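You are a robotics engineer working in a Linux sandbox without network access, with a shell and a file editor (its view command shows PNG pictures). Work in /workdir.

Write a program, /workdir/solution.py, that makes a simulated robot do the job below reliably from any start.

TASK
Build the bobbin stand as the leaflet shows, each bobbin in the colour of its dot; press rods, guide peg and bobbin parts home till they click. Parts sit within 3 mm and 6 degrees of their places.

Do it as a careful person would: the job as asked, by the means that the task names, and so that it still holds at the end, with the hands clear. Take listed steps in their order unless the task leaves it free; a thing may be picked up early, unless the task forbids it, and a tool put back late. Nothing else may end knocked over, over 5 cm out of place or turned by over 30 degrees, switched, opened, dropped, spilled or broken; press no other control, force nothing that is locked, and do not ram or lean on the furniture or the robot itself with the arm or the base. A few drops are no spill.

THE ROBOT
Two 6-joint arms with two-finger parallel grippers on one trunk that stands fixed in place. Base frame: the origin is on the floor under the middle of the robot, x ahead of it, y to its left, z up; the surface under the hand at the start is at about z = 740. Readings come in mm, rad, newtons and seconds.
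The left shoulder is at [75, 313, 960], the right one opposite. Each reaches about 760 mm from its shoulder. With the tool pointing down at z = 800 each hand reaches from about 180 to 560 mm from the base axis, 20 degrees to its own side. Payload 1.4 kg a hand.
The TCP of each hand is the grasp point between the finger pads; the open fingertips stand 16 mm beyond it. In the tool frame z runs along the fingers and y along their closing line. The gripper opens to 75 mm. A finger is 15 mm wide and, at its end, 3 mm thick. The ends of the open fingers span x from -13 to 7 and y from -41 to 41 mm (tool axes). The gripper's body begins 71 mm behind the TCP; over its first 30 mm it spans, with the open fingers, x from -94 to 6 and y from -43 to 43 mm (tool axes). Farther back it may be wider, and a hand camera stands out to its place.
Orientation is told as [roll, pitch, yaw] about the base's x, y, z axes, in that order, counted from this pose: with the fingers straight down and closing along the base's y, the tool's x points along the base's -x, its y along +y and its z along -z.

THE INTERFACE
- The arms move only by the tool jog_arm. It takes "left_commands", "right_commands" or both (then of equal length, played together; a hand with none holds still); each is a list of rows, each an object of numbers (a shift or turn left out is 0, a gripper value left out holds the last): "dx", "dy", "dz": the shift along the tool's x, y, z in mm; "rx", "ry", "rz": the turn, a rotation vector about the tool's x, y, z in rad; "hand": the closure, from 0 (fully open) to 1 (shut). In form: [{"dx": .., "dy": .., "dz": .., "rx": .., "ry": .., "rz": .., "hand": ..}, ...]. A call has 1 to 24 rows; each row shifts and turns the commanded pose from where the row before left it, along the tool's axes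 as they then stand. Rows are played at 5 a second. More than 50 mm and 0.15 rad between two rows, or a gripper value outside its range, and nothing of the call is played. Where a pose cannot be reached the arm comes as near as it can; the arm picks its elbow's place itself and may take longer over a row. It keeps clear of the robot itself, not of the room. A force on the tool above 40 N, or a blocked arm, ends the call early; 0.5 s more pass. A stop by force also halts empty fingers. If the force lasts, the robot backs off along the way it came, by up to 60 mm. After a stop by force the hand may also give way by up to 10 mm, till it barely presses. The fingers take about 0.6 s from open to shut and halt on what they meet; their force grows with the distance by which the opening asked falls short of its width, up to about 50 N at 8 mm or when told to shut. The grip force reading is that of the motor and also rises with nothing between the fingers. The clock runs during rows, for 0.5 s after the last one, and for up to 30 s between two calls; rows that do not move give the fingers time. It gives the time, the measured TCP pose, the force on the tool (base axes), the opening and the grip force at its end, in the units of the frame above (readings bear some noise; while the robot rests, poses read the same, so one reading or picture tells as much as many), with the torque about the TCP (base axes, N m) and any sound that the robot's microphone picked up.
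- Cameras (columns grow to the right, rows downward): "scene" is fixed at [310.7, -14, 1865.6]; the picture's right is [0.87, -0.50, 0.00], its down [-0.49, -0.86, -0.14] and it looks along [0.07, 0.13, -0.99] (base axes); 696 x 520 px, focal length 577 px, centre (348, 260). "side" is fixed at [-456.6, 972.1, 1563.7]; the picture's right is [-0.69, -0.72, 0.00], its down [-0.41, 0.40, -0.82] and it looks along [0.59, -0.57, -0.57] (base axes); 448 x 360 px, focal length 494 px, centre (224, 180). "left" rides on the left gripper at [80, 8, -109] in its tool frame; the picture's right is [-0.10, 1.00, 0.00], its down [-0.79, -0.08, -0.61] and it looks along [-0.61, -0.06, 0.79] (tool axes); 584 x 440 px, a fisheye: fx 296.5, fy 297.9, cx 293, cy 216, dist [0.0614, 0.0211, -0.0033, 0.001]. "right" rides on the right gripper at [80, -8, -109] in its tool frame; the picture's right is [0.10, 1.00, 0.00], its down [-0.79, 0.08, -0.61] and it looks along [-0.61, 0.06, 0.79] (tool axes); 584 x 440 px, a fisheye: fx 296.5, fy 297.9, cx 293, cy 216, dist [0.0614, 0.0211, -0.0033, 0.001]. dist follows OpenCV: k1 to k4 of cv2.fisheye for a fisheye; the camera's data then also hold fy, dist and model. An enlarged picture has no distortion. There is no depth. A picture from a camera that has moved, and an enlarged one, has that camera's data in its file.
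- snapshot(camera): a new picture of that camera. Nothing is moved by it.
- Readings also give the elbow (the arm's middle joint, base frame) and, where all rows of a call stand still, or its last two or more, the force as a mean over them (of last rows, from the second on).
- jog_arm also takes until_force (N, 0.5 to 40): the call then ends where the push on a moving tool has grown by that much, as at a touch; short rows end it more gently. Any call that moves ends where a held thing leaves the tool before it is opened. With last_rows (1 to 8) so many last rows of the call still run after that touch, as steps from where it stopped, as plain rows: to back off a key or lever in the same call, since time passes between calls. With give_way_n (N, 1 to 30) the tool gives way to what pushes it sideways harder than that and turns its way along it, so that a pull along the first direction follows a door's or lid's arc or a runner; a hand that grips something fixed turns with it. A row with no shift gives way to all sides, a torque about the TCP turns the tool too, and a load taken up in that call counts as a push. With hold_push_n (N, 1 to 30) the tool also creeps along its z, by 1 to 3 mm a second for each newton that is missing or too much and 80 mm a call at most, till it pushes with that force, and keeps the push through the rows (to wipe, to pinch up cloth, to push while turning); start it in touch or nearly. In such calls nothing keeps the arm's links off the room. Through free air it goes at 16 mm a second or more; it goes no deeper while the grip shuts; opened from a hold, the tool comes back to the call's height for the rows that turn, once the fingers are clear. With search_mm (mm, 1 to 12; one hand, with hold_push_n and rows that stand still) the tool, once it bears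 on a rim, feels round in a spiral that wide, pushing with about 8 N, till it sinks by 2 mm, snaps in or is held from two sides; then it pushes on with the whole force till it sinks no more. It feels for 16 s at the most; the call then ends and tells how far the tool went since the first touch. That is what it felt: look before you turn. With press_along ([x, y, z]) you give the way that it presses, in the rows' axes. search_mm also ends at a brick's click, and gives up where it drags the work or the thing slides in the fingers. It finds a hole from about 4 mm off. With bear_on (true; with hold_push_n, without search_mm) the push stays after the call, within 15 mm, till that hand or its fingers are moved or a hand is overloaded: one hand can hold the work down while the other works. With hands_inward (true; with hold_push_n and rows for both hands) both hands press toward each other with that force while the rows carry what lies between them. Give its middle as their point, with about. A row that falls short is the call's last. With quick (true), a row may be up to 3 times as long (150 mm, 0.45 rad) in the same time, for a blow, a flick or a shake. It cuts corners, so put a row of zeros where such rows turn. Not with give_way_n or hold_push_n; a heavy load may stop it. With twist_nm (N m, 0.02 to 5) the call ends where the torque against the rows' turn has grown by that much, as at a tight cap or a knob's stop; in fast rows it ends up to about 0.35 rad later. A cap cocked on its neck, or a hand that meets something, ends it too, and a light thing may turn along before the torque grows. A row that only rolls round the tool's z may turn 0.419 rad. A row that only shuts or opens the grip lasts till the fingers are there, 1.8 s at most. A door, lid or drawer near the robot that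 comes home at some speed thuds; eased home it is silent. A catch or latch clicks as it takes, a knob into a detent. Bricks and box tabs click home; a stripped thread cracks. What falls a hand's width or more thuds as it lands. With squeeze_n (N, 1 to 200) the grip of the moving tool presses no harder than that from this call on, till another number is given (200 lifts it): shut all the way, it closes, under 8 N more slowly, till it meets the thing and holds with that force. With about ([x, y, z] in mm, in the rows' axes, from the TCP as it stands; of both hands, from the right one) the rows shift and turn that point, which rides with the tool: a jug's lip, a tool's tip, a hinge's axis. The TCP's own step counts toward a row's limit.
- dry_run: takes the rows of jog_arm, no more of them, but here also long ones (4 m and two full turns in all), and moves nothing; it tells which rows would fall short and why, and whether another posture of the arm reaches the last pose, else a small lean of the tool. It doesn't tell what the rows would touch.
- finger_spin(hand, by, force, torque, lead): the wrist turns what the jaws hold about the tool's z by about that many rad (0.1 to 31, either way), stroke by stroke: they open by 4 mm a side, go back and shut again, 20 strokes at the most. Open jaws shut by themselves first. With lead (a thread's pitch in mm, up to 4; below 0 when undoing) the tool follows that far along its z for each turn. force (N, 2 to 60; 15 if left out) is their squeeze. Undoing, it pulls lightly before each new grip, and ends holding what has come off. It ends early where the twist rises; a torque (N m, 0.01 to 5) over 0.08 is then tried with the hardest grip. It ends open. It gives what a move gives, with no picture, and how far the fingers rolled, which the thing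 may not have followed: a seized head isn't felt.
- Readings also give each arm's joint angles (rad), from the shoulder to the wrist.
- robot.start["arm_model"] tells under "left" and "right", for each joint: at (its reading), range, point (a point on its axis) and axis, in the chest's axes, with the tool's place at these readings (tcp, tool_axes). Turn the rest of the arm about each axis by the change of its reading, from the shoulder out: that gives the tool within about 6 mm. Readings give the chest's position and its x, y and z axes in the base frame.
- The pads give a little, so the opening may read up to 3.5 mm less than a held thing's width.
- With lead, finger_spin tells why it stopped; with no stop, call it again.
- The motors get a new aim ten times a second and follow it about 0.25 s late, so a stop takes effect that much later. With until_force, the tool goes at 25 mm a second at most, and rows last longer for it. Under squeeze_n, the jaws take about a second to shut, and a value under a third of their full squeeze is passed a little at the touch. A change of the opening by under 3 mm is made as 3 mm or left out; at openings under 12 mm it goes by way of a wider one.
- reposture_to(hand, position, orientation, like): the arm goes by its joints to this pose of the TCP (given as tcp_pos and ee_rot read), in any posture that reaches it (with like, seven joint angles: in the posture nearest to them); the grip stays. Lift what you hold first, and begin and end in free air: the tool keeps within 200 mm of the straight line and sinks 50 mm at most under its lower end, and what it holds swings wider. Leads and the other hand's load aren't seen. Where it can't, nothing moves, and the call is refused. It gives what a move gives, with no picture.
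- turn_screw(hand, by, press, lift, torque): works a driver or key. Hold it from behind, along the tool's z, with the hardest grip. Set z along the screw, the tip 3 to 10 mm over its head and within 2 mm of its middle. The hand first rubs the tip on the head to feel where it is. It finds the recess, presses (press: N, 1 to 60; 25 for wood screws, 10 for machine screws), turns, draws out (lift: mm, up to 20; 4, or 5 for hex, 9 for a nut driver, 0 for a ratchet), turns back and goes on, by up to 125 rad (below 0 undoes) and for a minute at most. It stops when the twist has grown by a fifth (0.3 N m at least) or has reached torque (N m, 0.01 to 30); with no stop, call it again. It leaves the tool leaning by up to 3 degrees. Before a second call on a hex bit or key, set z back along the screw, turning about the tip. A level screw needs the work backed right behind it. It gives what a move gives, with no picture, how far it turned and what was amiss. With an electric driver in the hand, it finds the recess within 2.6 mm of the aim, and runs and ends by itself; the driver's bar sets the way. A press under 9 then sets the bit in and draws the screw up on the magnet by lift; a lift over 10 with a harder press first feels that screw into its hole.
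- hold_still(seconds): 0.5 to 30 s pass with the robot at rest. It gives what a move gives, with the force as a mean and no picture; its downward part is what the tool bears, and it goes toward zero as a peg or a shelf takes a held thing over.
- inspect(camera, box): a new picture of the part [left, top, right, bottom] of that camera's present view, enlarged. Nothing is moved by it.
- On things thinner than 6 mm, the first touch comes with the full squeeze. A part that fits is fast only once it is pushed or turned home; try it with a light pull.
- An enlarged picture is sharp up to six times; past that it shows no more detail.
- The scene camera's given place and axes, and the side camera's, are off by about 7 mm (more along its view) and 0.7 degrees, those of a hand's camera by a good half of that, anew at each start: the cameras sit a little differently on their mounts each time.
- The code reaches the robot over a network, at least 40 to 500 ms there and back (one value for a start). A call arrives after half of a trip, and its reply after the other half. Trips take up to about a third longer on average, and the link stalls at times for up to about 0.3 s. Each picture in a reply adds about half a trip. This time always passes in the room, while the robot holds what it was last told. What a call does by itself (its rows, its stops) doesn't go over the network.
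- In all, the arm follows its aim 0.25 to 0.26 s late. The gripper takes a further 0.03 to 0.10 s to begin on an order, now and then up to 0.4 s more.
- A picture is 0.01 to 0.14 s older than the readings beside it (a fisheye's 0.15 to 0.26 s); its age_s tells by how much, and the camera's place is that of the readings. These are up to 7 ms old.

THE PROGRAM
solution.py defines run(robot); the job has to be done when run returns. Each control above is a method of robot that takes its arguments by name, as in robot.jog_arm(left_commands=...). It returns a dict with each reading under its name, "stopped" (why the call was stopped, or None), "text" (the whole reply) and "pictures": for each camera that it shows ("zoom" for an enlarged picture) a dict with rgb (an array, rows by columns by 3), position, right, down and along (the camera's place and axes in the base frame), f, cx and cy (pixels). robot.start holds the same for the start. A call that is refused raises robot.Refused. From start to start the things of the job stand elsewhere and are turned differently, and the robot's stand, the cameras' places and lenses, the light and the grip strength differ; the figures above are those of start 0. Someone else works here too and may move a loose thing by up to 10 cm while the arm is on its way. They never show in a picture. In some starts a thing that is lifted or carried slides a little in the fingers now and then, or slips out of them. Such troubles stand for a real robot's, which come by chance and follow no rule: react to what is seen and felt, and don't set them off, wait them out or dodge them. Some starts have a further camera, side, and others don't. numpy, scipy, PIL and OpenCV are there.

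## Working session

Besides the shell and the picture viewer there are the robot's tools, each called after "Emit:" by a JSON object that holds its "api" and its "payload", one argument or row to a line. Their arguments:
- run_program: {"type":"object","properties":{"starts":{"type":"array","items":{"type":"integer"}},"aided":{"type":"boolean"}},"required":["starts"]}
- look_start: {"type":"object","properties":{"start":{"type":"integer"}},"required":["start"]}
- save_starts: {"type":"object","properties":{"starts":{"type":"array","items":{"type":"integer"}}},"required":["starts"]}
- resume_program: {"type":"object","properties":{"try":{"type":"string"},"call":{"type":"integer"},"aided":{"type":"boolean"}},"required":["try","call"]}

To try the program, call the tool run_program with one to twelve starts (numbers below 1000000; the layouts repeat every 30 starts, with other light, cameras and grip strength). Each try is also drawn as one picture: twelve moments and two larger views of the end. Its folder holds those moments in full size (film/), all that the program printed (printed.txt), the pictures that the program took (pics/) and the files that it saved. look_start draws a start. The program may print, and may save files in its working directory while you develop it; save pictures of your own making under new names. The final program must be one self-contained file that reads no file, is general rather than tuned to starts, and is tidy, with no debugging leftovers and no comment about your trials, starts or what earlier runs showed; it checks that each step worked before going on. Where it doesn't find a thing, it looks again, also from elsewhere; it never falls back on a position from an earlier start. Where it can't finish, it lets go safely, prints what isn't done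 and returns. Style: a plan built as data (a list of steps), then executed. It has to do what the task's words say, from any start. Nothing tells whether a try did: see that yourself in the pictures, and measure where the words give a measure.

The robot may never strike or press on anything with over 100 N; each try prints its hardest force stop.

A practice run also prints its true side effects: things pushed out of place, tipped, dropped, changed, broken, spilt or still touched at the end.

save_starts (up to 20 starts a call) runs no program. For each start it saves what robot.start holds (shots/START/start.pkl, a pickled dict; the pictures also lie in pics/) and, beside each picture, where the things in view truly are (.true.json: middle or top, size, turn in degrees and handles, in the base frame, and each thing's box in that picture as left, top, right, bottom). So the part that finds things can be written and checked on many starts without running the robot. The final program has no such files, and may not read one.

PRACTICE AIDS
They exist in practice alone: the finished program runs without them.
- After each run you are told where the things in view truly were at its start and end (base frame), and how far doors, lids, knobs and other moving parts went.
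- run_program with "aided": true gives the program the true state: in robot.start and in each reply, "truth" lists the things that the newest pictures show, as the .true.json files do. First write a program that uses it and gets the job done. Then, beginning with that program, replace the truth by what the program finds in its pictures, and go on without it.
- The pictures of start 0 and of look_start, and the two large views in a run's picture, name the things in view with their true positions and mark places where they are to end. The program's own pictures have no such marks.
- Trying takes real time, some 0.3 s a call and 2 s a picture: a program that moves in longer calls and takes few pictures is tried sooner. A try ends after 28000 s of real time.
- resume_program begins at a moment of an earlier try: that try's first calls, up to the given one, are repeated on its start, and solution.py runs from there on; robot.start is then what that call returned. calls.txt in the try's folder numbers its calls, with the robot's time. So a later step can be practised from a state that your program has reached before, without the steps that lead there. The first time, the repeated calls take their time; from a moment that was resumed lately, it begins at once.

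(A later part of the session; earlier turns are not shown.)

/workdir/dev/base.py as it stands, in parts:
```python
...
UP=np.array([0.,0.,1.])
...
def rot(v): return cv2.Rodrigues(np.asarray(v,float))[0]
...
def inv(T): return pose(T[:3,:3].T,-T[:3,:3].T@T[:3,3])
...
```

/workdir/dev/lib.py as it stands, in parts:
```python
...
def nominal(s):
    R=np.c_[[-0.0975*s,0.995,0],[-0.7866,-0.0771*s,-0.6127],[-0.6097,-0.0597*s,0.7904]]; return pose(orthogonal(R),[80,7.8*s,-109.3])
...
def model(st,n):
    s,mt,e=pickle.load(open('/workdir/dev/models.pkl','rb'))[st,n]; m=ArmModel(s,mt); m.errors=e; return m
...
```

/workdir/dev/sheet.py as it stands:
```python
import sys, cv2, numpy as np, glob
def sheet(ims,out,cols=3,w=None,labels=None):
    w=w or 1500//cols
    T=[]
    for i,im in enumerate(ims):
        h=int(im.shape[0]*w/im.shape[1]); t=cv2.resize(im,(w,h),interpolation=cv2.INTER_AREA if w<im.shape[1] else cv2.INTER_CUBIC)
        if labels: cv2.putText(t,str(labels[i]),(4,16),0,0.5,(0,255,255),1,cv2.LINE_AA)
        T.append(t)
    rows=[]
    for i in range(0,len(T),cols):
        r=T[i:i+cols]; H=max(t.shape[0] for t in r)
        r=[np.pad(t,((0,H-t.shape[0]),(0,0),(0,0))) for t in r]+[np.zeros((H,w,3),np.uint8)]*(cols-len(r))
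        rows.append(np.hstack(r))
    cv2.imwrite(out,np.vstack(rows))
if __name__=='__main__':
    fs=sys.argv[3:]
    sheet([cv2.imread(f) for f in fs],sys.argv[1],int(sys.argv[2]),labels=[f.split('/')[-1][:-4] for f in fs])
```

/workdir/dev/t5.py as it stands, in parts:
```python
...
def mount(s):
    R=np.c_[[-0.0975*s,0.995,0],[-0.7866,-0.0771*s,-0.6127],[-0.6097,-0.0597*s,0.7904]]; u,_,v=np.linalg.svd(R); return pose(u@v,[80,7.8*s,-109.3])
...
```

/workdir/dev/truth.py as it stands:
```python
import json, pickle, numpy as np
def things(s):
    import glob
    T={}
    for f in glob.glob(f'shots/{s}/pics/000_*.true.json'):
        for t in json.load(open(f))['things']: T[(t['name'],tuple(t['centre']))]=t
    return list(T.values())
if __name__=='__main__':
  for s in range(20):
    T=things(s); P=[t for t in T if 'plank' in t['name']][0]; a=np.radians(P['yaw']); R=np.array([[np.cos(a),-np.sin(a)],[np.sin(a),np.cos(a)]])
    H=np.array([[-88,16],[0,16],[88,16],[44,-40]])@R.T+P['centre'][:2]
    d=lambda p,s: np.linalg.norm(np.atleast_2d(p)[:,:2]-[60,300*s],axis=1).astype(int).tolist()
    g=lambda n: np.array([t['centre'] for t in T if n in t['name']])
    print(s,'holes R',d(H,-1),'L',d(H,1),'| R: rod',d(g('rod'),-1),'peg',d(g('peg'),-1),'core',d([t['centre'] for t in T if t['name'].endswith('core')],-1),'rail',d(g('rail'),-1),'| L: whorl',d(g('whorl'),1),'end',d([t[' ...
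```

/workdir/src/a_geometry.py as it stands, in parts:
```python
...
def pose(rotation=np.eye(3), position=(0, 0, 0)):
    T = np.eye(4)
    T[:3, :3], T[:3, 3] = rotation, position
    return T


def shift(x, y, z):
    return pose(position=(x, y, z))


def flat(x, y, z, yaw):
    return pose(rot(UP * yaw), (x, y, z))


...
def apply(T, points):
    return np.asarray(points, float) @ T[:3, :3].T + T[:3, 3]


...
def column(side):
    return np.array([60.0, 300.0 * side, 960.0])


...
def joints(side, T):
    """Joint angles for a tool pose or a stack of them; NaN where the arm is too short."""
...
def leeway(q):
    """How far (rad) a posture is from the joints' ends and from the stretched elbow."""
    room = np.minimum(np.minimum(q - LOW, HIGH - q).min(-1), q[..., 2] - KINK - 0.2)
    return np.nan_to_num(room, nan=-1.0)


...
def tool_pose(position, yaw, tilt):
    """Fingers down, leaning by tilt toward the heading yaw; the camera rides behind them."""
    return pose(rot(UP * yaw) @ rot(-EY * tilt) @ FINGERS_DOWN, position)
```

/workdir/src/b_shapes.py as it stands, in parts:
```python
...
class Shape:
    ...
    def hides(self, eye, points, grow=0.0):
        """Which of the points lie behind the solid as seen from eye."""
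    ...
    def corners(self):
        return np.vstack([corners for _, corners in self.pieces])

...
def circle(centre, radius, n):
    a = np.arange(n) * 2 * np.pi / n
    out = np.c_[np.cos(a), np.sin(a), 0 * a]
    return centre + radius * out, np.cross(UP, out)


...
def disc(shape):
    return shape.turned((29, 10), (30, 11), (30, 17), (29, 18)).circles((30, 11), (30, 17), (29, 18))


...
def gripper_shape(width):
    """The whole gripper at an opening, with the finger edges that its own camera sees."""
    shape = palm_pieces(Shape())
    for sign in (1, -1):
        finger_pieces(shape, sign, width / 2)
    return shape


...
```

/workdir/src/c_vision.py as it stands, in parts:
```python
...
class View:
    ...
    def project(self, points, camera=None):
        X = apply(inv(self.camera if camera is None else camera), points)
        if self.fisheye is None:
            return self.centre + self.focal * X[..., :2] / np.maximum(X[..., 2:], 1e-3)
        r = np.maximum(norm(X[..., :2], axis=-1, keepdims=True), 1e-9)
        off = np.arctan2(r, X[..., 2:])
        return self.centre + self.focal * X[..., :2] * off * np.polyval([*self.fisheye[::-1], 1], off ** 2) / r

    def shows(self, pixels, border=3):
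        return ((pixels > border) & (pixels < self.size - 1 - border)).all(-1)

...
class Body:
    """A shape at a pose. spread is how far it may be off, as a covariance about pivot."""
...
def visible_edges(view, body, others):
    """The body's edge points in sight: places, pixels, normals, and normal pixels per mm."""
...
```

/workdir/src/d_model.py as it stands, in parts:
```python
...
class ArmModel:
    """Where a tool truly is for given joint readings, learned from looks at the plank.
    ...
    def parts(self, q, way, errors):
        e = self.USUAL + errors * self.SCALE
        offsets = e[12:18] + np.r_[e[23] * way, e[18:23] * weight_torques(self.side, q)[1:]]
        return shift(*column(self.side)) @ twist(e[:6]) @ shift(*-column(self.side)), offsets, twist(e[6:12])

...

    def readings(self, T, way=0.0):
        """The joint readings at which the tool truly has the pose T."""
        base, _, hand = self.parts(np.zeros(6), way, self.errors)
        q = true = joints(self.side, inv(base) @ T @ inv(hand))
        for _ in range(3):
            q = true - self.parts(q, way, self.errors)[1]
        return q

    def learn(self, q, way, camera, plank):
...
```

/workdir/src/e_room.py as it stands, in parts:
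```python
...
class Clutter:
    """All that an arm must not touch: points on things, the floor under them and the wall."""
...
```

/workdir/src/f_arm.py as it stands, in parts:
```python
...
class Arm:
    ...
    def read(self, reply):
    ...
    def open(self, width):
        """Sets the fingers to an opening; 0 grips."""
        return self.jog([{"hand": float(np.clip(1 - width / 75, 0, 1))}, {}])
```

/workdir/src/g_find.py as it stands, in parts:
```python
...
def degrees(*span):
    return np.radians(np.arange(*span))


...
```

View /workdir/pics/a.png

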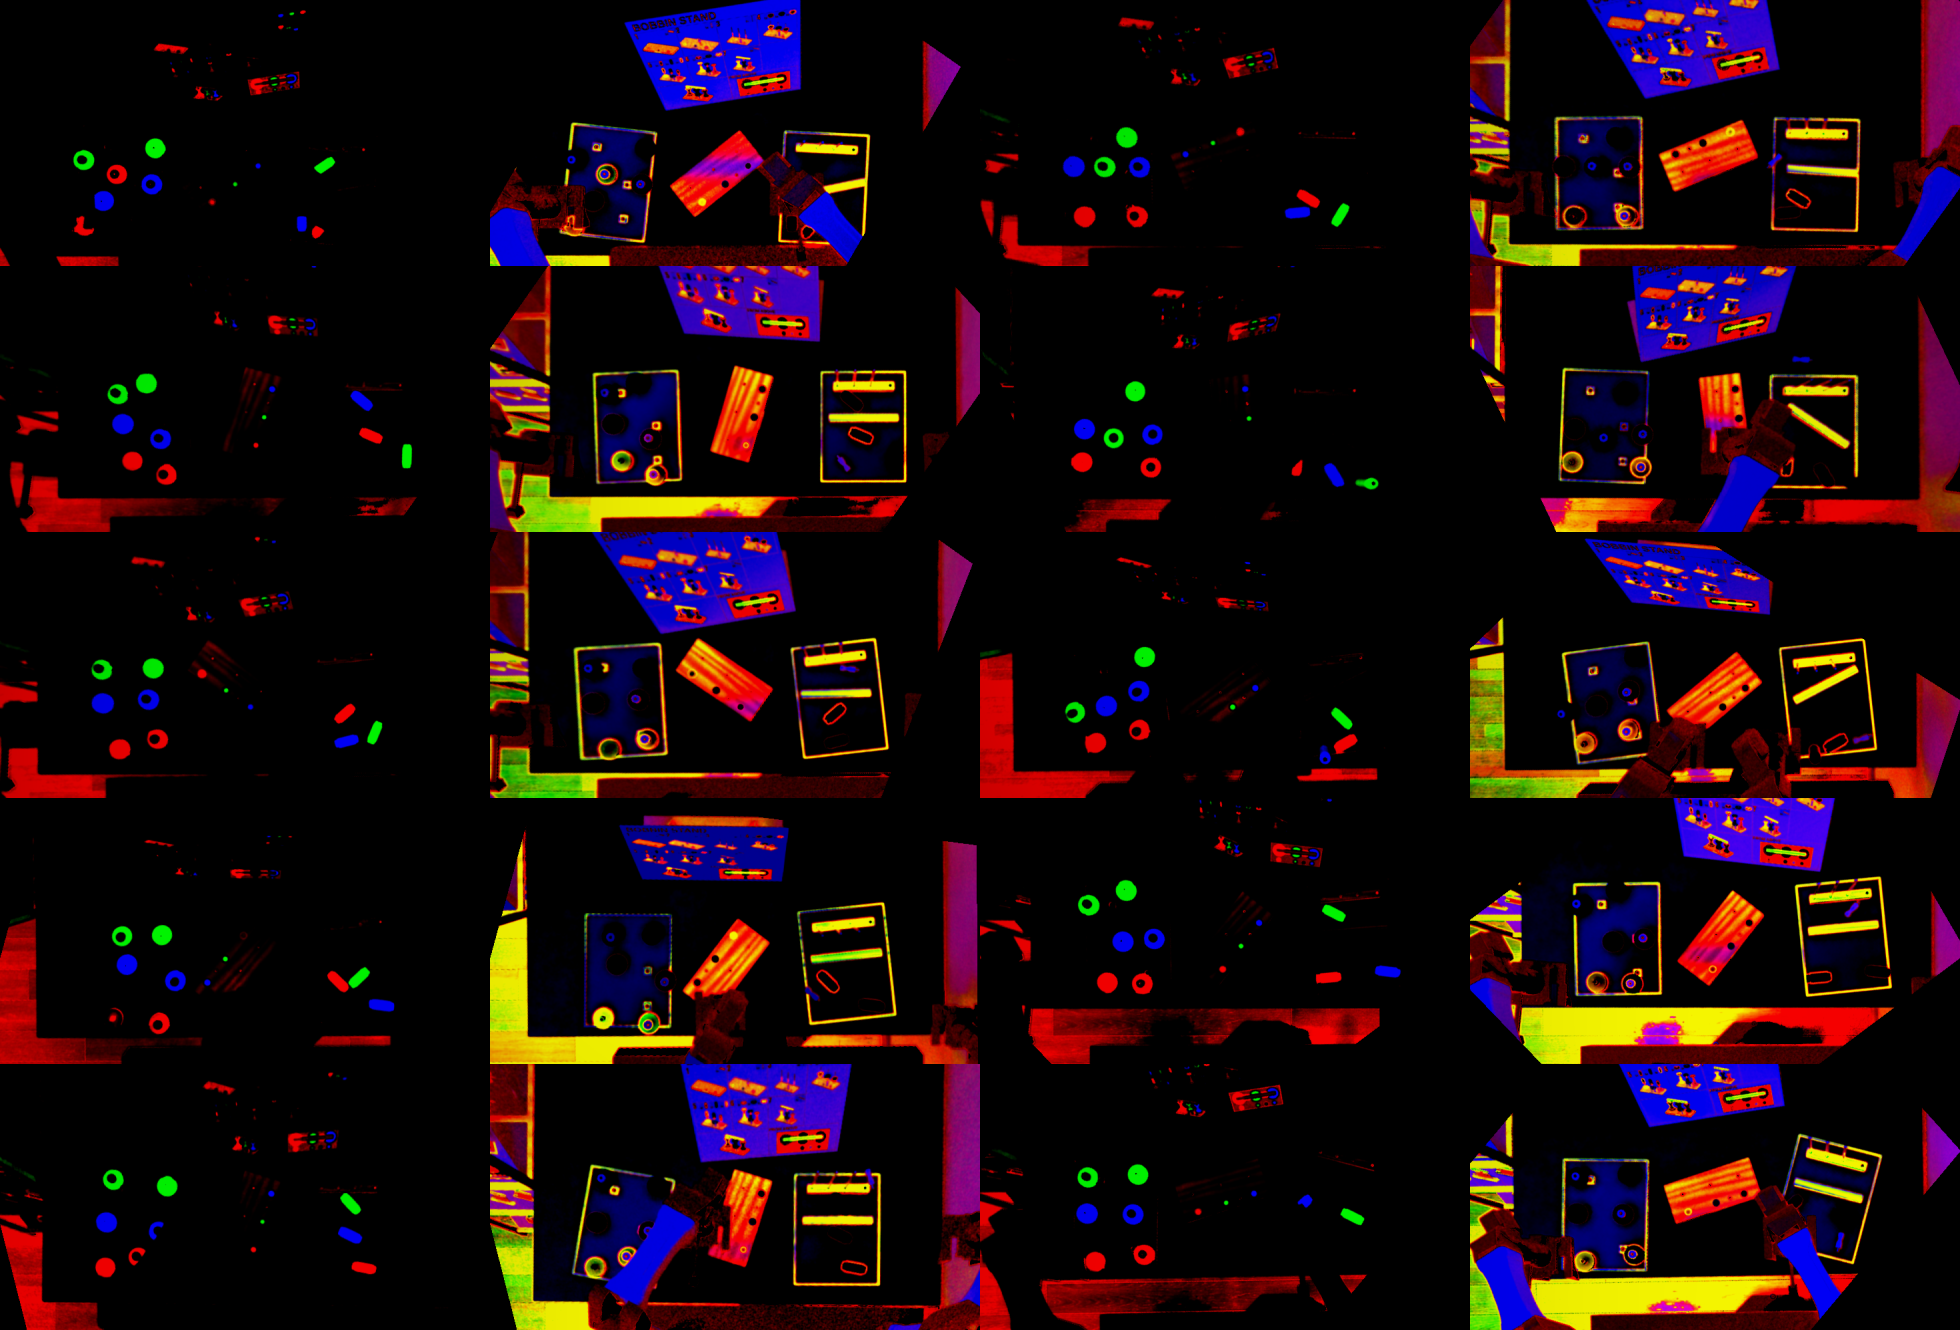

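```bash
cd /workdir; cat > src/h_plan.py <<'EOF'


# ------------------------------------------------------- grasps and stances

ROD_DEPTH, ROD_TOP = 24.0, 124.0
BACK_OFF, HOVER = 50.0, 30.0
Grasp = namedtuple("Grasp", "pose width merit")
Stance = namedtuple("Stance", "score tool opening")
Move = namedtuple("Move", "score arm grasp pick place target")


class Kind:
    """A sort of part: its shape, how it may be held, and the turns that leave it unchanged."""

    def __init__(self, name, shape, grasps, spins=36, two_ended=False):
        self.name, self.shape = name, shape
        self.height = shape.corners[:, 2].max()
        self.middle = UP * self.height / 2
        self.grasps = [g for g in grasps if PALM.gap(apply(g.pose, shape.skin), 9) > 5]
        turns = [flat(0, 0, 0, a) for a in np.arange(spins) * 2 * np.pi / spins]
        flipped = [pose(rot(EX * np.pi), 2 * self.middle) @ T for T in turns if two_ended]
        self.turns = np.array(turns + flipped)


def grasp(tilt, contact, at, width, merit):
    """The upright part's point at is held at the pads' point contact, the tool leaning by tilt degrees."""
    upright = pose(tool_pose((0, 0, 0), 0, np.radians(tilt))[:3, :3].T, contact)
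    return Grasp(upright @ shift(*-np.asarray(at, float)), width, merit)


def tip_drop(tilt, contact):
    """How far the fingertips reach below the contact point of a tool that leans by tilt degrees."""
    down = np.sin(np.radians(tilt)) * EX + np.cos(np.radians(tilt)) * UP
    return ((FINGER.corners - contact) @ down).max()


def boss_grasps(width):
    """Grasps of the boss on top of a disc, with the fingertips just above the disc."""
    contacts = [(tilt, np.array([3.5 if tilt > 25 else 1.0, 0, 13])) for tilt in (-35, -25, -15, 0, 15, 25, 35, 42, 49, 55, 62)]
    return [grasp(tilt, c, UP * (19 + tip_drop(tilt, c)), width, -(tilt / 70) ** 2) for tilt, c in contacts]


TILTS = (-60, -50, -40, -25, -10, 10, 25, 35, 45, 55, 62, 70)
ROD_KIND = Kind("rod", ROD, [grasp(t, (0, 0, 4), UP * h, 8, -h / 150 - ((t - 35) / 60) ** 2)
                             for t in TILTS for h in (60, 80, 105, 130)], two_ended=True)
CORE_KIND = Kind("core", CORE, [grasp(t, (0, 0, 6), UP * h, 33, -((t - 20) / 90) ** 2 - h / 100)
                                for t in TILTS for h in (35, 48)], two_ended=True)
PEG_KIND = Kind("peg", PEG, [grasp(t, c, UP * (h + tip_drop(t, c)), 18, merit) for t in TILTS
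                             for c in (np.array([-4.0, 0, 8]) if t > 0 else np.array([1.0, 0, 11]),)
                             for h, merit in ((15, 0), (43, -1))])
WHORL_KIND = Kind("whorl", WHORL, boss_grasps(15.6))
END_KIND = Kind("end", END, boss_grasps(24.4))
RAIL_KIND = Kind("rail", RAIL, [grasp(t, (1, 0, 8), (x, 0, 3 + tip_drop(t, (1, 0, 8))), 22, -(x / 70) ** 2 - (t / 70) ** 2)
                                for t in (-35, -20, 0, 15, 30, 45, 55) for x in range(-88, 89, 22)], spins=2)


def stance(arm, clutter, kind, at, hold, rise, beat=-np.inf):
    """The best way for an arm to hold a part that stands at the pose at and has to rise by rise."""
    tools = at @ kind.turns @ inv(hold.pose)
    tools = tools[np.abs(tools[:, 2, 1]) < 0.27]
    lifts = np.linspace(0, rise, int(rise / 25) + 2)
    paths = np.stack([shift(0, 0, up) @ tools for up in lifts] + [tools @ shift(0, 0, -BACK_OFF * k) for k in (0.5, 1)], 1)
    postures = arm.model.rough(paths, arm.q)
    room = leeway(postures).min(1)
    wring = np.nan_to_num((postures[:, 0, 4] - np.pi / 2) ** 2 + 0.3 * postures[:, 0, 5] ** 2)
    hopes = 6 * np.minimum(room - 0.35, 0) - 0.3 * wring - 8 * tools[:, 2, 1] ** 2
    best = None
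    for i in np.argsort(-hopes):
        for spare, cost in ((24, 0), (9, 0.7)):
            if room[i] < 0.06 or hopes[i] - cost <= (best.score if best else beat):
                break
            slack = 6.0
            for k, T in enumerate(paths[i]):
                if slack > 0:
                    width = hold.width + (0 if 0 < k < len(lifts) else spare)
                    slack = clutter.slack(arm.side, T, width, enough=slack)
            score = hopes[i] - cost - (1 - slack / 6) ** 2
            if slack > 0 and score > (best.score if best else beat):
                best = Stance(score, tools[i], hold.width + spare)
    return best


class Planner:
    """Finds how a part gets from where it lies to its seat, by way of resting places if need be."""

    def __init__(self, arms, clutter, kind):
        self.arms, self.clutter, self.kind = arms, clutter, kind
        self.holds = [(arm, hold) for hold in kind.grasps for arm in arms]

    def stances(self, at, rise, among):
        lowest = apply(at, self.kind.shape.corners)[:, 2].min()
        self.clutter.floor = TABLE if lowest < TRAY - 3 else TRAY
        found = {i: stance(self.holds[i][0], self.clutter, self.kind, at, self.holds[i][1], rise) for i in among}
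        return {i: s for i, s in found.items() if s}

    def move(self, picks, places, target):
        moves = [Move(self.holds[i][1].merit + picks[i].score + places[i].score, *self.holds[i], picks[i], places[i], target)
                 for i in picks.keys() & places.keys()]
        return max(moves, key=lambda m: m.score, default=None)

    def first_move(self, at, seat, rise, rests):
        """The first move on the best way to the seat, or None."""
        every = range(len(self.holds))
        picks, places = self.stances(at, 45, every), self.stances(seat, rise, every)
        best = self.move(picks, places, seat)
        for rest in rests:
            if best and best.score > -4.5:
                break
            there = self.stances(rest, 45, picks.keys() | places.keys())
            first, second = self.move(picks, there, rest), self.move(there, places, seat)
            if first and second and (not best or min(first.score, second.score) - 2 > best.score):
                best = first._replace(score=min(first.score, second.score) - 2)
        return best


def viewpoints(arm, target, distances, elevations, count=4000):
    """Tool poses within easy reach whose camera looks past the fingers at the target."""
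    low, high = np.transpose([distances, np.radians(elevations), (-np.pi, np.pi), (0.08, 0.36), (-0.35, 0.35)])
    distance, elevation, azimuth, above, aside = np.random.default_rng(0).uniform(low, high, (count, 5)).T
    sight = np.c_[np.cos(elevation) * np.cos(azimuth), np.cos(elevation) * np.sin(azimuth), -np.sin(elevation)]
    angles = np.c_[azimuth + aside, elevation + above - np.pi / 2]
    tools = np.tile(np.eye(4), (count, 1, 1))
    tools[:, :3, :3] = Rotation.from_euler("ZY", angles).as_matrix() @ FINGERS_DOWN
    tools[:, :3, 3] = target - sight * distance[:, None] - tools[:, :3, :3] @ arm.model.mount[:3, 3]
    easy = leeway(arm.model.rough(tools, arm.q)) > 0.2
    return tools[easy], sight[easy], distance[easy]


def in_sight(arm, T, points, bodies=()):
    """Which of the points the hand's camera sees with the tool at T."""
    camera = T @ arm.model.mount
    seen = arm.lens.shows(arm.lens.project(points, camera), 15)
    for body in (Body(gripper_shape(round(arm.width)), T), *bodies):
        if seen.any():
            seen &= ~body.hides(camera[:3, 3], points, 1.0)
    return seen
EOF
python3 - <<'EOF'
p='src/d_model.py'; s=open(p).read()
s=s.replace('''    def readings(self, T, way=0.0):
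        """The joint readings at which the tool truly has the pose T."""
        base, _, hand = self.parts(np.zeros(6), way, self.errors)
        q = true = joints(self.side, inv(base) @ T @ inv(hand))
        for _ in range(3):
            q = true - self.parts(q, way, self.errors)[1]
        return q
''','''    def rough(self, T, near, way=0.0):
        """The joint readings for a true pose or a stack of them, with the sag of the posture near."""
        base, offsets, hand = self.parts(near, way, self.errors)
        return joints(self.side, inv(base) @ T @ inv(hand)) - offsets

    def readings(self, T, way=0.0):
        """The joint readings at which the tool truly has the pose T."""
        q = np.zeros(6)
        for _ in range(4):
            q = self.rough(T, np.nan_to_num(q), way)
        return q
''')
open(p,'w').write(s)
EOF
cat > dev/trace.py <<'EOF'
import pickle, time
np.set_printoptions(precision=2, suppress=True, linewidth=170)
def deg(v): return np.r_[v[:3],np.degrees(v[3:])]
def trace(*a): print('   .',*[round(x,2) if isinstance(x,float) else x for x in a])
def draw(v,bodies,k=1,col=None,box=None):
    im=cv2.resize(np.clip(v.rgb[...,::-1],0,255).astype(np.uint8),None,fx=k,fy=k,interpolation=cv2.INTER_CUBIC)
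    for i,b in enumerate(bodies):
        if b.spread is None or not (b.shape.rings or b.shape.lines or b.shape.flanks): continue
        P,u,n,g=visible_edges(v,b,bodies)
        for p in u: cv2.circle(im,tuple(int(x*16) for x in (p+.5)*k-.5),12,col or [(0,255,0),(255,255,0),(0,255,255),(0,0,255)][i%4],-1,cv2.LINE_AA,4)
    return im
SHOT=[0]
def show(tag,views,bodies):
    SHOT[0]+=1; ims=[draw(v,bodies) for v in views]; H=max(i.shape[0] for i in ims)
    cv2.imwrite(f'v{SHOT[0]:03d}_{tag.replace(" ","_")}.jpg',np.hstack([np.pad(i,((0,H-i.shape[0]),(0,0),(0,0))) for i in ims]),[1,88])
def true_pose(t):
    n=t['name']; c=np.array(t['centre']); y=np.radians(t['yaw'])
    if 'plank' in n: return flat(*c[:2],770,y)
    if 'tray' in n: return flat(*c[:2],740,y)
    return flat(*c,y)@pose(rot(-EX*np.radians(t['tilt'])))@shift(0,0,-t['size'][2]/2)
def true_kind(n):
    return None if 'tray' in n or 'plank' in n else next(k for k in (ROD_KIND,CORE_KIND,PEG_KIND,WHORL_KIND,END_KIND,RAIL_KIND) if n.endswith(k.name))
EOF
cat > dev/t19.py <<'EOF'
exec(open('dev/lib.py').read()); exec(open('dev/trace.py').read())
from truth import things
class A:
    def __init__(s,n): s.name=n; s.side=SIDES[n]; s.model=ArmModel(s.side,nominal(s.side)); s.q=np.array([0,.5,1.5,.5,1.57,0])
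arms=[A(n) for n in SIDES]
def tilt(T): return round(np.degrees(np.arctan2(-T[2,0],-T[2,2])))
for s in map(int,sys.argv[1:]):
    T=things(s); B={}; parts=[]
    for t in T:
        k=true_kind(t['name']); b=Body(k.shape if k else PLANK if 'plank' in t['name'] else CORE_TRAY if 'core' in t['name'] else DISC_TRAY,true_pose(t)); b.kind=k; b.name=t['name']
        parts.append(b)
    plank=[b for b in parts if b.shape is PLANK][0]; parts.append(Body(STAND,np.eye(4))); out=[]; t0=time.time()
    steps=[(PEG_KIND,'',PEG_HOLE-12*UP,12)]+[(ROD_KIND,'',h-24*UP,24) for h in sorted(ROD_HOLES,key=lambda h:-norm(apply(plank.pose,h)-column(-1)))]
    for k,z,r in((WHORL_KIND,0,124),(CORE_KIND,18,106),(END_KIND,78,46)): steps+=[(k,c,h+z*UP,r) for c,h in zip(COLOURS,ROD_HOLES)]
    steps.append((RAIL_KIND,'',np.array([0,16,112]),12)); done=[]
    for k,c,p,r in steps:
        bs=[b for b in parts if getattr(b,'kind',0) is k and c in b.name and b not in done]
        if not bs: out.append('?'); continue
        b=min(bs,key=lambda b:-b.pose[1,3]); seat=plank.pose@shift(*p)
        cl=Clutter(np.vstack([apply(o.pose,o.shape.skin) for o in parts if o is not b]),-480); P=Planner(arms,cl,k); ev=range(len(P.holds))
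        pk,pl=P.stances(b.pose,45,ev),P.stances(seat,r+HOVER,ev); m=P.move(pk,pl,seat)
        out.append(f"{k.name} "+(f"{m.arm.name[0]}{tilt(m.pick.tool)}>{tilt(m.place.tool)} {m.score:.1f}" if m else f"NONE({len(pk)},{len(pl)})")); b.pose=seat; done.append(b)
    print(s,round(time.time()-t0),'|'.join(out),flush=True)
EOF
(python3 dev/t19.py 0 1 2 3 4 5 > /tmp/a.txt & python3 dev/t19.py 6 8 11 17 19 12 > /tmp/b.txt; wait; cat /tmp/a.txt /tmp/b.txt)
```

```text
0 22 peg r-20>70 -3.1|rod l35>35 -0.6|rod l35>35 -0.5|rod r35>35 -0.5|whorl l-15>-15 -0.5|whorl l-15>-15 -0.6|whorl l-25>-25 -0.8|core r-28>62 -1.0|core r-35>55 -0.7|core r-28>62 -0.7|end l15>15 -0.0|end l15>15 -0.0|end l15>15 -0.0|rail l30>30 -0.7
1 19 peg NONE(0,46)|rod l55>55 -0.5|rod r55>55 -0.5|rod r55>55 -0.5|whorl l-15>-15 -0.6|whorl l49>49 -0.8|whorl l49>49 -1.0|core r-20>70 -0.9|core r-20>70 -1.3|core r-35>55 -0.7|end l15>15 -0.0|end l11>15 -0.0|end l24>25 -0.1|rail r30>30 -1.1
2 17 peg NONE(0,32)|rod r35>35 -0.6|rod l55>55 -0.5|rod r55>55 -0.5|whorl l-35>-35 -1.0|whorl l49>49 -0.8|whorl l-15>-15 -0.7|core r-20>70 -1.6|core r-20>70 -0.7|core r-35>55 -0.6|end l24>25 -0.3|end l15>15 -0.0|end l13>15 -0.0|rail l45>45 -1.1
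3 17 peg r-25>55 -3.1|rod r55>55 -0.5|rod r55>55 -0.5|rod r55>55 -0.5|whorl r55>55 -0.9|whorl r49>49 -0.8|whorl l-25>-25 -0.8|core NONE(0,31)|core r-20>70 -2.2|core r-20>70 -0.7|end r36>35 -0.3|end l23>25 -0.1|end l15>15 -0.0|rail r-20>-20 -2.9
4 15 peg r-28>62 -1.3|rod r55>55 -0.5|rod r55>55 -0.5|rod r55>55 -0.5|whorl l-15>-15 -0.6|whorl l49>49 -0.9|whorl l49>49 -0.9|core r-20>70 -1.1|core r-20>70 -0.7|core NONE(6,24)|end l15>15 -0.1|end l23>25 -0.1|end l35>35 -0.3|rail r-35>-35 -2.4
5 17 peg NONE(0,43)|rod l55>55 -0.5|rod l55>55 -0.5|rod r55>55 -0.5|whorl l-15>-15 -0.6|whorl l49>49 -0.8|whorl l49>49 -0.8|core r-20>70 -0.7|core l45>45 -0.5|core r-28>62 -0.7|end l15>15 -0.1|end l15>15 -0.0|end l25>25 -0.1|rail r30>30 -0.9
6 19 peg r-35>55 -1.2|rod l55>55 -0.5|rod l55>55 -0.5|rod r55>55 -0.5|whorl l-35>-35 -0.9|whorl l49>49 -0.8|whorl l49>49 -0.8|core r-20>70 -1.2|core r-20>70 -0.9|core r-35>55 -0.6|end l21>25 -0.2|end l17>15 -0.0|end l15>15 -0.0|rail r30>30 -1.0
8 22 peg NONE(0,46)|rod r55>55 -0.5|rod r55>55 -0.5|rod r55>55 -0.5|whorl l-15>-15 -0.6|whorl l-15>-15 -0.9|whorl l49>49 -1.0|core r-20>70 -1.4|core r-20>70 -0.7|core l35>35 -0.4|end l13>15 -0.1|end l24>15 -0.1|end l27>25 -0.1|rail l45>45 -1.0
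11 14 peg NONE(6,28)|rod l55>55 -0.5|rod l55>55 -0.5|rod r55>55 -0.5|whorl l-15>-15 -0.7|whorl l49>49 -0.8|whorl l49>49 -0.8|core r-35>55 -0.9|core r-20>70 -0.9|core l30>-60 -2.4|end l15>15 -0.0|end l25>25 -0.1|end l35>35 -0.3|rail l45>45 -1.2
17 16 peg r-20>70 -2.2|rod r55>55 -0.5|rod r55>55 -0.5|rod r35>35 -0.5|whorl l49>49 -1.1|whorl l49>49 -0.8|whorl l49>49 -0.8|core r40>-50 -1.7|core NONE(0,31)|core r-35>55 -1.1|end r27>25 -0.1|end l42>35 -0.4|end l33>35 -0.3|rail r15>15 -0.8
19 12 peg NONE(0,42)|rod r55>55 -0.6|rod r55>55 -0.6|rod r55>55 -0.5|whorl l49>49 -0.9|whorl l49>49 -0.8|whorl l49>49 -0.8|core r-20>70 -0.7|core r-20>70 -0.8|core r-35>55 -0.8|end l27>25 -0.2|end l23>25 -0.1|end l42>42 -0.4|rail NONE(39,28)
12 21 peg l29>-50 -0.5|rod r55>55 -0.5|rod r55>55 -0.5|rod r55>55 -0.5|whorl l-35>-35 -1.1|whorl l-15>-15 -0.7|whorl l-15>-15 -0.6|core r-20>70 -0.7|core r-35>55 -0.9|core r-35>55 -0.8|end l-35>-35 -0.7|end l15>15 -0.0|end l15>15 -0.0|rail l45>45 -1.0
```

```bash
cd /workdir && ls -la . src dev runs shots | head -120 && wc -l src/* dev/*.py
```

```text
.:
total 56
drwxr-xr-x  8 agent agent 4096 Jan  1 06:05 .
drwxr-xr-x 22 root  root  4096 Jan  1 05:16 ..
-rwxr-xr-x  1 agent agent  540 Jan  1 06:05 build.py
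drwxr-xr-x  2 agent agent 4096 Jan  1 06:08 dev
-rw-r--r--  1 agent agent  861 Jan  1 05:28 lst.py
-rw-r--r--  1 agent agent 1127 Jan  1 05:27 mont.py
drwxr-xr-x  2 agent agent 4096 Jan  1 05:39 pics
drwxr-xr-x 13 agent agent 4096 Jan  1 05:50 runs
drwxr-xr-x 22 agent agent 4096 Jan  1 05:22 shots
-rw-r--r--  1 agent agent 5413 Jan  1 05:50 solution.py
drwxr-xr-x  2 agent agent 4096 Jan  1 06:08 src
drwxr-xr-x  3 agent agent 4096 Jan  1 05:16 start0

dev:
total 1264
drwxr-xr-x 2 agent agent    4096 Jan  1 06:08 .
drwxr-xr-x 8 agent agent    4096 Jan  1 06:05 ..
-rw-r--r-- 1 agent agent    4185 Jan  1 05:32 base.py
-rw-r--r-- 1 agent agent 1158367 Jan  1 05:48 cal.pkl
-rw-r--r-- 1 agent agent    1108 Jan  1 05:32 e1.py
-rw-r--r-- 1 agent agent    1570 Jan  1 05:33 e2.py
-rw-r--r-- 1 agent agent     871 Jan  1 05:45 e3.py
-rw-r--r-- 1 agent agent    1228 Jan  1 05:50 e4.py
-rw-r--r-- 1 agent agent    3545 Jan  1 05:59 lib.py
-rw-r--r-- 1 agent agent    2494 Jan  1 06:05 models.pkl
-rw-r--r-- 1 agent agent     817 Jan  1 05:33 sheet.py
-rw-r--r-- 1 agent agent     538 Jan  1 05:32 t1.py
-rw-r--r-- 1 agent agent    1091 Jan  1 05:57 t10.py
-rw-r--r-- 1 agent agent    1136 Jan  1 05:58 t11.py
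-rw-r--r-- 1 agent agent     959 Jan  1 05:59 t12.py
-rw-r--r-- 1 agent agent    2658 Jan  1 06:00 t13.py
-rw-r--r-- 1 agent agent    1926 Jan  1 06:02 t14.py
-rw-r--r-- 1 agent agent     684 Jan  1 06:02 t15.py
-rw-r--r-- 1 agent agent    1396 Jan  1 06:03 t16.py
-rw-r--r-- 1 agent agent    2063 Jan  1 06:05 t17.py
-rw-r--r-- 1 agent agent    2012 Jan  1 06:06 t18.py
-rw-r--r-- 1 agent agent    1765 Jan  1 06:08 t19.py
-rw-r--r-- 1 agent agent     669 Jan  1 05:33 t2.py
-rw-r--r-- 1 agent agent     621 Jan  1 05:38 t3.py
-rw-r--r-- 1 agent agent    2352 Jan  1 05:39 t4.py
-rw-r--r-- 1 agent agent    2771 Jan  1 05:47 t5.py
-rw-r--r-- 1 agent agent    1998 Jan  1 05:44 t6.py
-rw-r--r-- 1 agent agent     508 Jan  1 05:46 t7.py
-rw-r--r-- 1 agent agent     729 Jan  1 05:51 t8.py
-rw-r--r-- 1 agent agent     561 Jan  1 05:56 t9.py
-rw-r--r-- 1 agent agent    1396 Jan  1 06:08 trace.py
-rw-r--r-- 1 agent agent     945 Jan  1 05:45 truth.py
-rw-r--r-- 1 agent agent    4033 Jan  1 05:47 vis.py

runs:
total 52
drwxr-xr-x 13 agent agent 4096 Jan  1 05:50 .
drwxr-xr-x  8 agent agent 4096 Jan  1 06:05 ..
drwxr-xr-x  4 agent agent 4096 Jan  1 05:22 002_start0
drwxr-xr-x  4 agent agent 4096 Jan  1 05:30 003_start0
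drwxr-xr-x  4 agent agent 4096 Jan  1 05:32 004_start0
drwxr-xr-x  4 agent agent 4096 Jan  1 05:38 005_start0
drwxr-xr-x  4 agent agent 4096 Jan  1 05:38 005_start1
drwxr-xr-x  4 agent agent 4096 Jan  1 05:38 005_start2
drwxr-xr-x  4 agent agent 4096 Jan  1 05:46 006_start0
drwxr-xr-x  4 agent agent 4096 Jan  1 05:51 007_start1
drwxr-xr-x  4 agent agent 4096 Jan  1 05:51 007_start10
drwxr-xr-x  4 agent agent 4096 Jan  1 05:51 007_start4
drwxr-xr-x  4 agent agent 4096 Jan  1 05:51 007_start9

shots:
total 88
drwxr-xr-x 22 agent agent 4096 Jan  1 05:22 .
drwxr-xr-x  8 agent agent 4096 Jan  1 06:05 ..
drwxr-xr-x  3 agent agent 4096 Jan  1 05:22 0
drwxr-xr-x  3 agent agent 4096 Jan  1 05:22 1
drwxr-xr-x  3 agent agent 4096 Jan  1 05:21 10
drwxr-xr-x  3 agent agent 4096 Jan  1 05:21 11
drwxr-xr-x  3 agent agent 4096 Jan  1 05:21 12
drwxr-xr-x  3 agent agent 4096 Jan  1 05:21 13
drwxr-xr-x  3 agent agent 4096 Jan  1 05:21 14
drwxr-xr-x  3 agent agent 4096 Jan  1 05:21 15
drwxr-xr-x  3 agent agent 4096 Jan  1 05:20 16
drwxr-xr-x  3 agent agent 4096 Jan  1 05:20 17
drwxr-xr-x  3 agent agent 4096 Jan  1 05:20 18
drwxr-xr-x  3 agent agent 4096 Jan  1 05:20 19
drwxr-xr-x  3 agent agent 4096 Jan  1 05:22 2
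drwxr-xr-x  3 agent agent 4096 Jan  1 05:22 3
drwxr-xr-x  3 agent agent 4096 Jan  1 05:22 4
drwxr-xr-x  3 agent agent 4096 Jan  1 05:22 5
drwxr-xr-x  3 agent agent 4096 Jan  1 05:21 6
drwxr-xr-x  3 agent agent 4096 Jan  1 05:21 7
drwxr-xr-x  3 agent agent 4096 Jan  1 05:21 8
drwxr-xr-x  3 agent agent 4096 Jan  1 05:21 9

src:
total 76
drwxr-xr-x 2 agent agent 4096 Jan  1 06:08 .
drwxr-xr-x 8 agent agent 4096 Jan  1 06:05 ..
-rw-r--r-- 1 agent agent 5336 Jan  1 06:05 a_geometry.py
-rw-r--r-- 1 agent agent 8204 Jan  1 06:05 b_shapes.py
-rw-r--r-- 1 agent agent 8722 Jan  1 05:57 c_vision.py
-rw-r--r-- 1 agent agent 2944 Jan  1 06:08 d_model.py
-rw-r--r-- 1 agent agent 4358 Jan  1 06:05 e_room.py
-rw-r--r-- 1 agent agent 4698 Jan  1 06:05 f_arm.py
-rw-r--r-- 1 agent agent 5451 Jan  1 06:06 g_find.py
-rw-r--r-- 1 agent agent 7177 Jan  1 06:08 h_plan.py
  152 src/a_geometry.py
  172 src/b_shapes.py
  161 src/c_vision.py
   59 src/d_model.py
   89 src/e_room.py
  112 src/f_arm.py
  109 src/g_find.py
  136 src/h_plan.py
   73 dev/base.py
   15 dev/e1.py
   28 dev/e2.py
   14 dev/e3.py
   20 dev/e4.py
   50 dev/lib.py
   17 dev/sheet.py
    7 dev/t1.py
   15 dev/t10.py
   16 dev/t11.py
   19 dev/t12.py
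   38 dev/t13.py
   31 dev/t14.py
    9 dev/t15.py
   19 dev/t16.py
   25 dev/t17.py
   22 dev/t18.py
   23 dev/t19.py
   12 dev/t2.py
   14 dev/t3.py
   33 dev/t4.py
   39 dev/t5.py
   27 dev/t6.py
    8 dev/t7.py
   10 dev/t8.py
   10 dev/t9.py
   22 dev/trace.py
   14 dev/truth.py
   66 dev/vis.py
 1686 total
```

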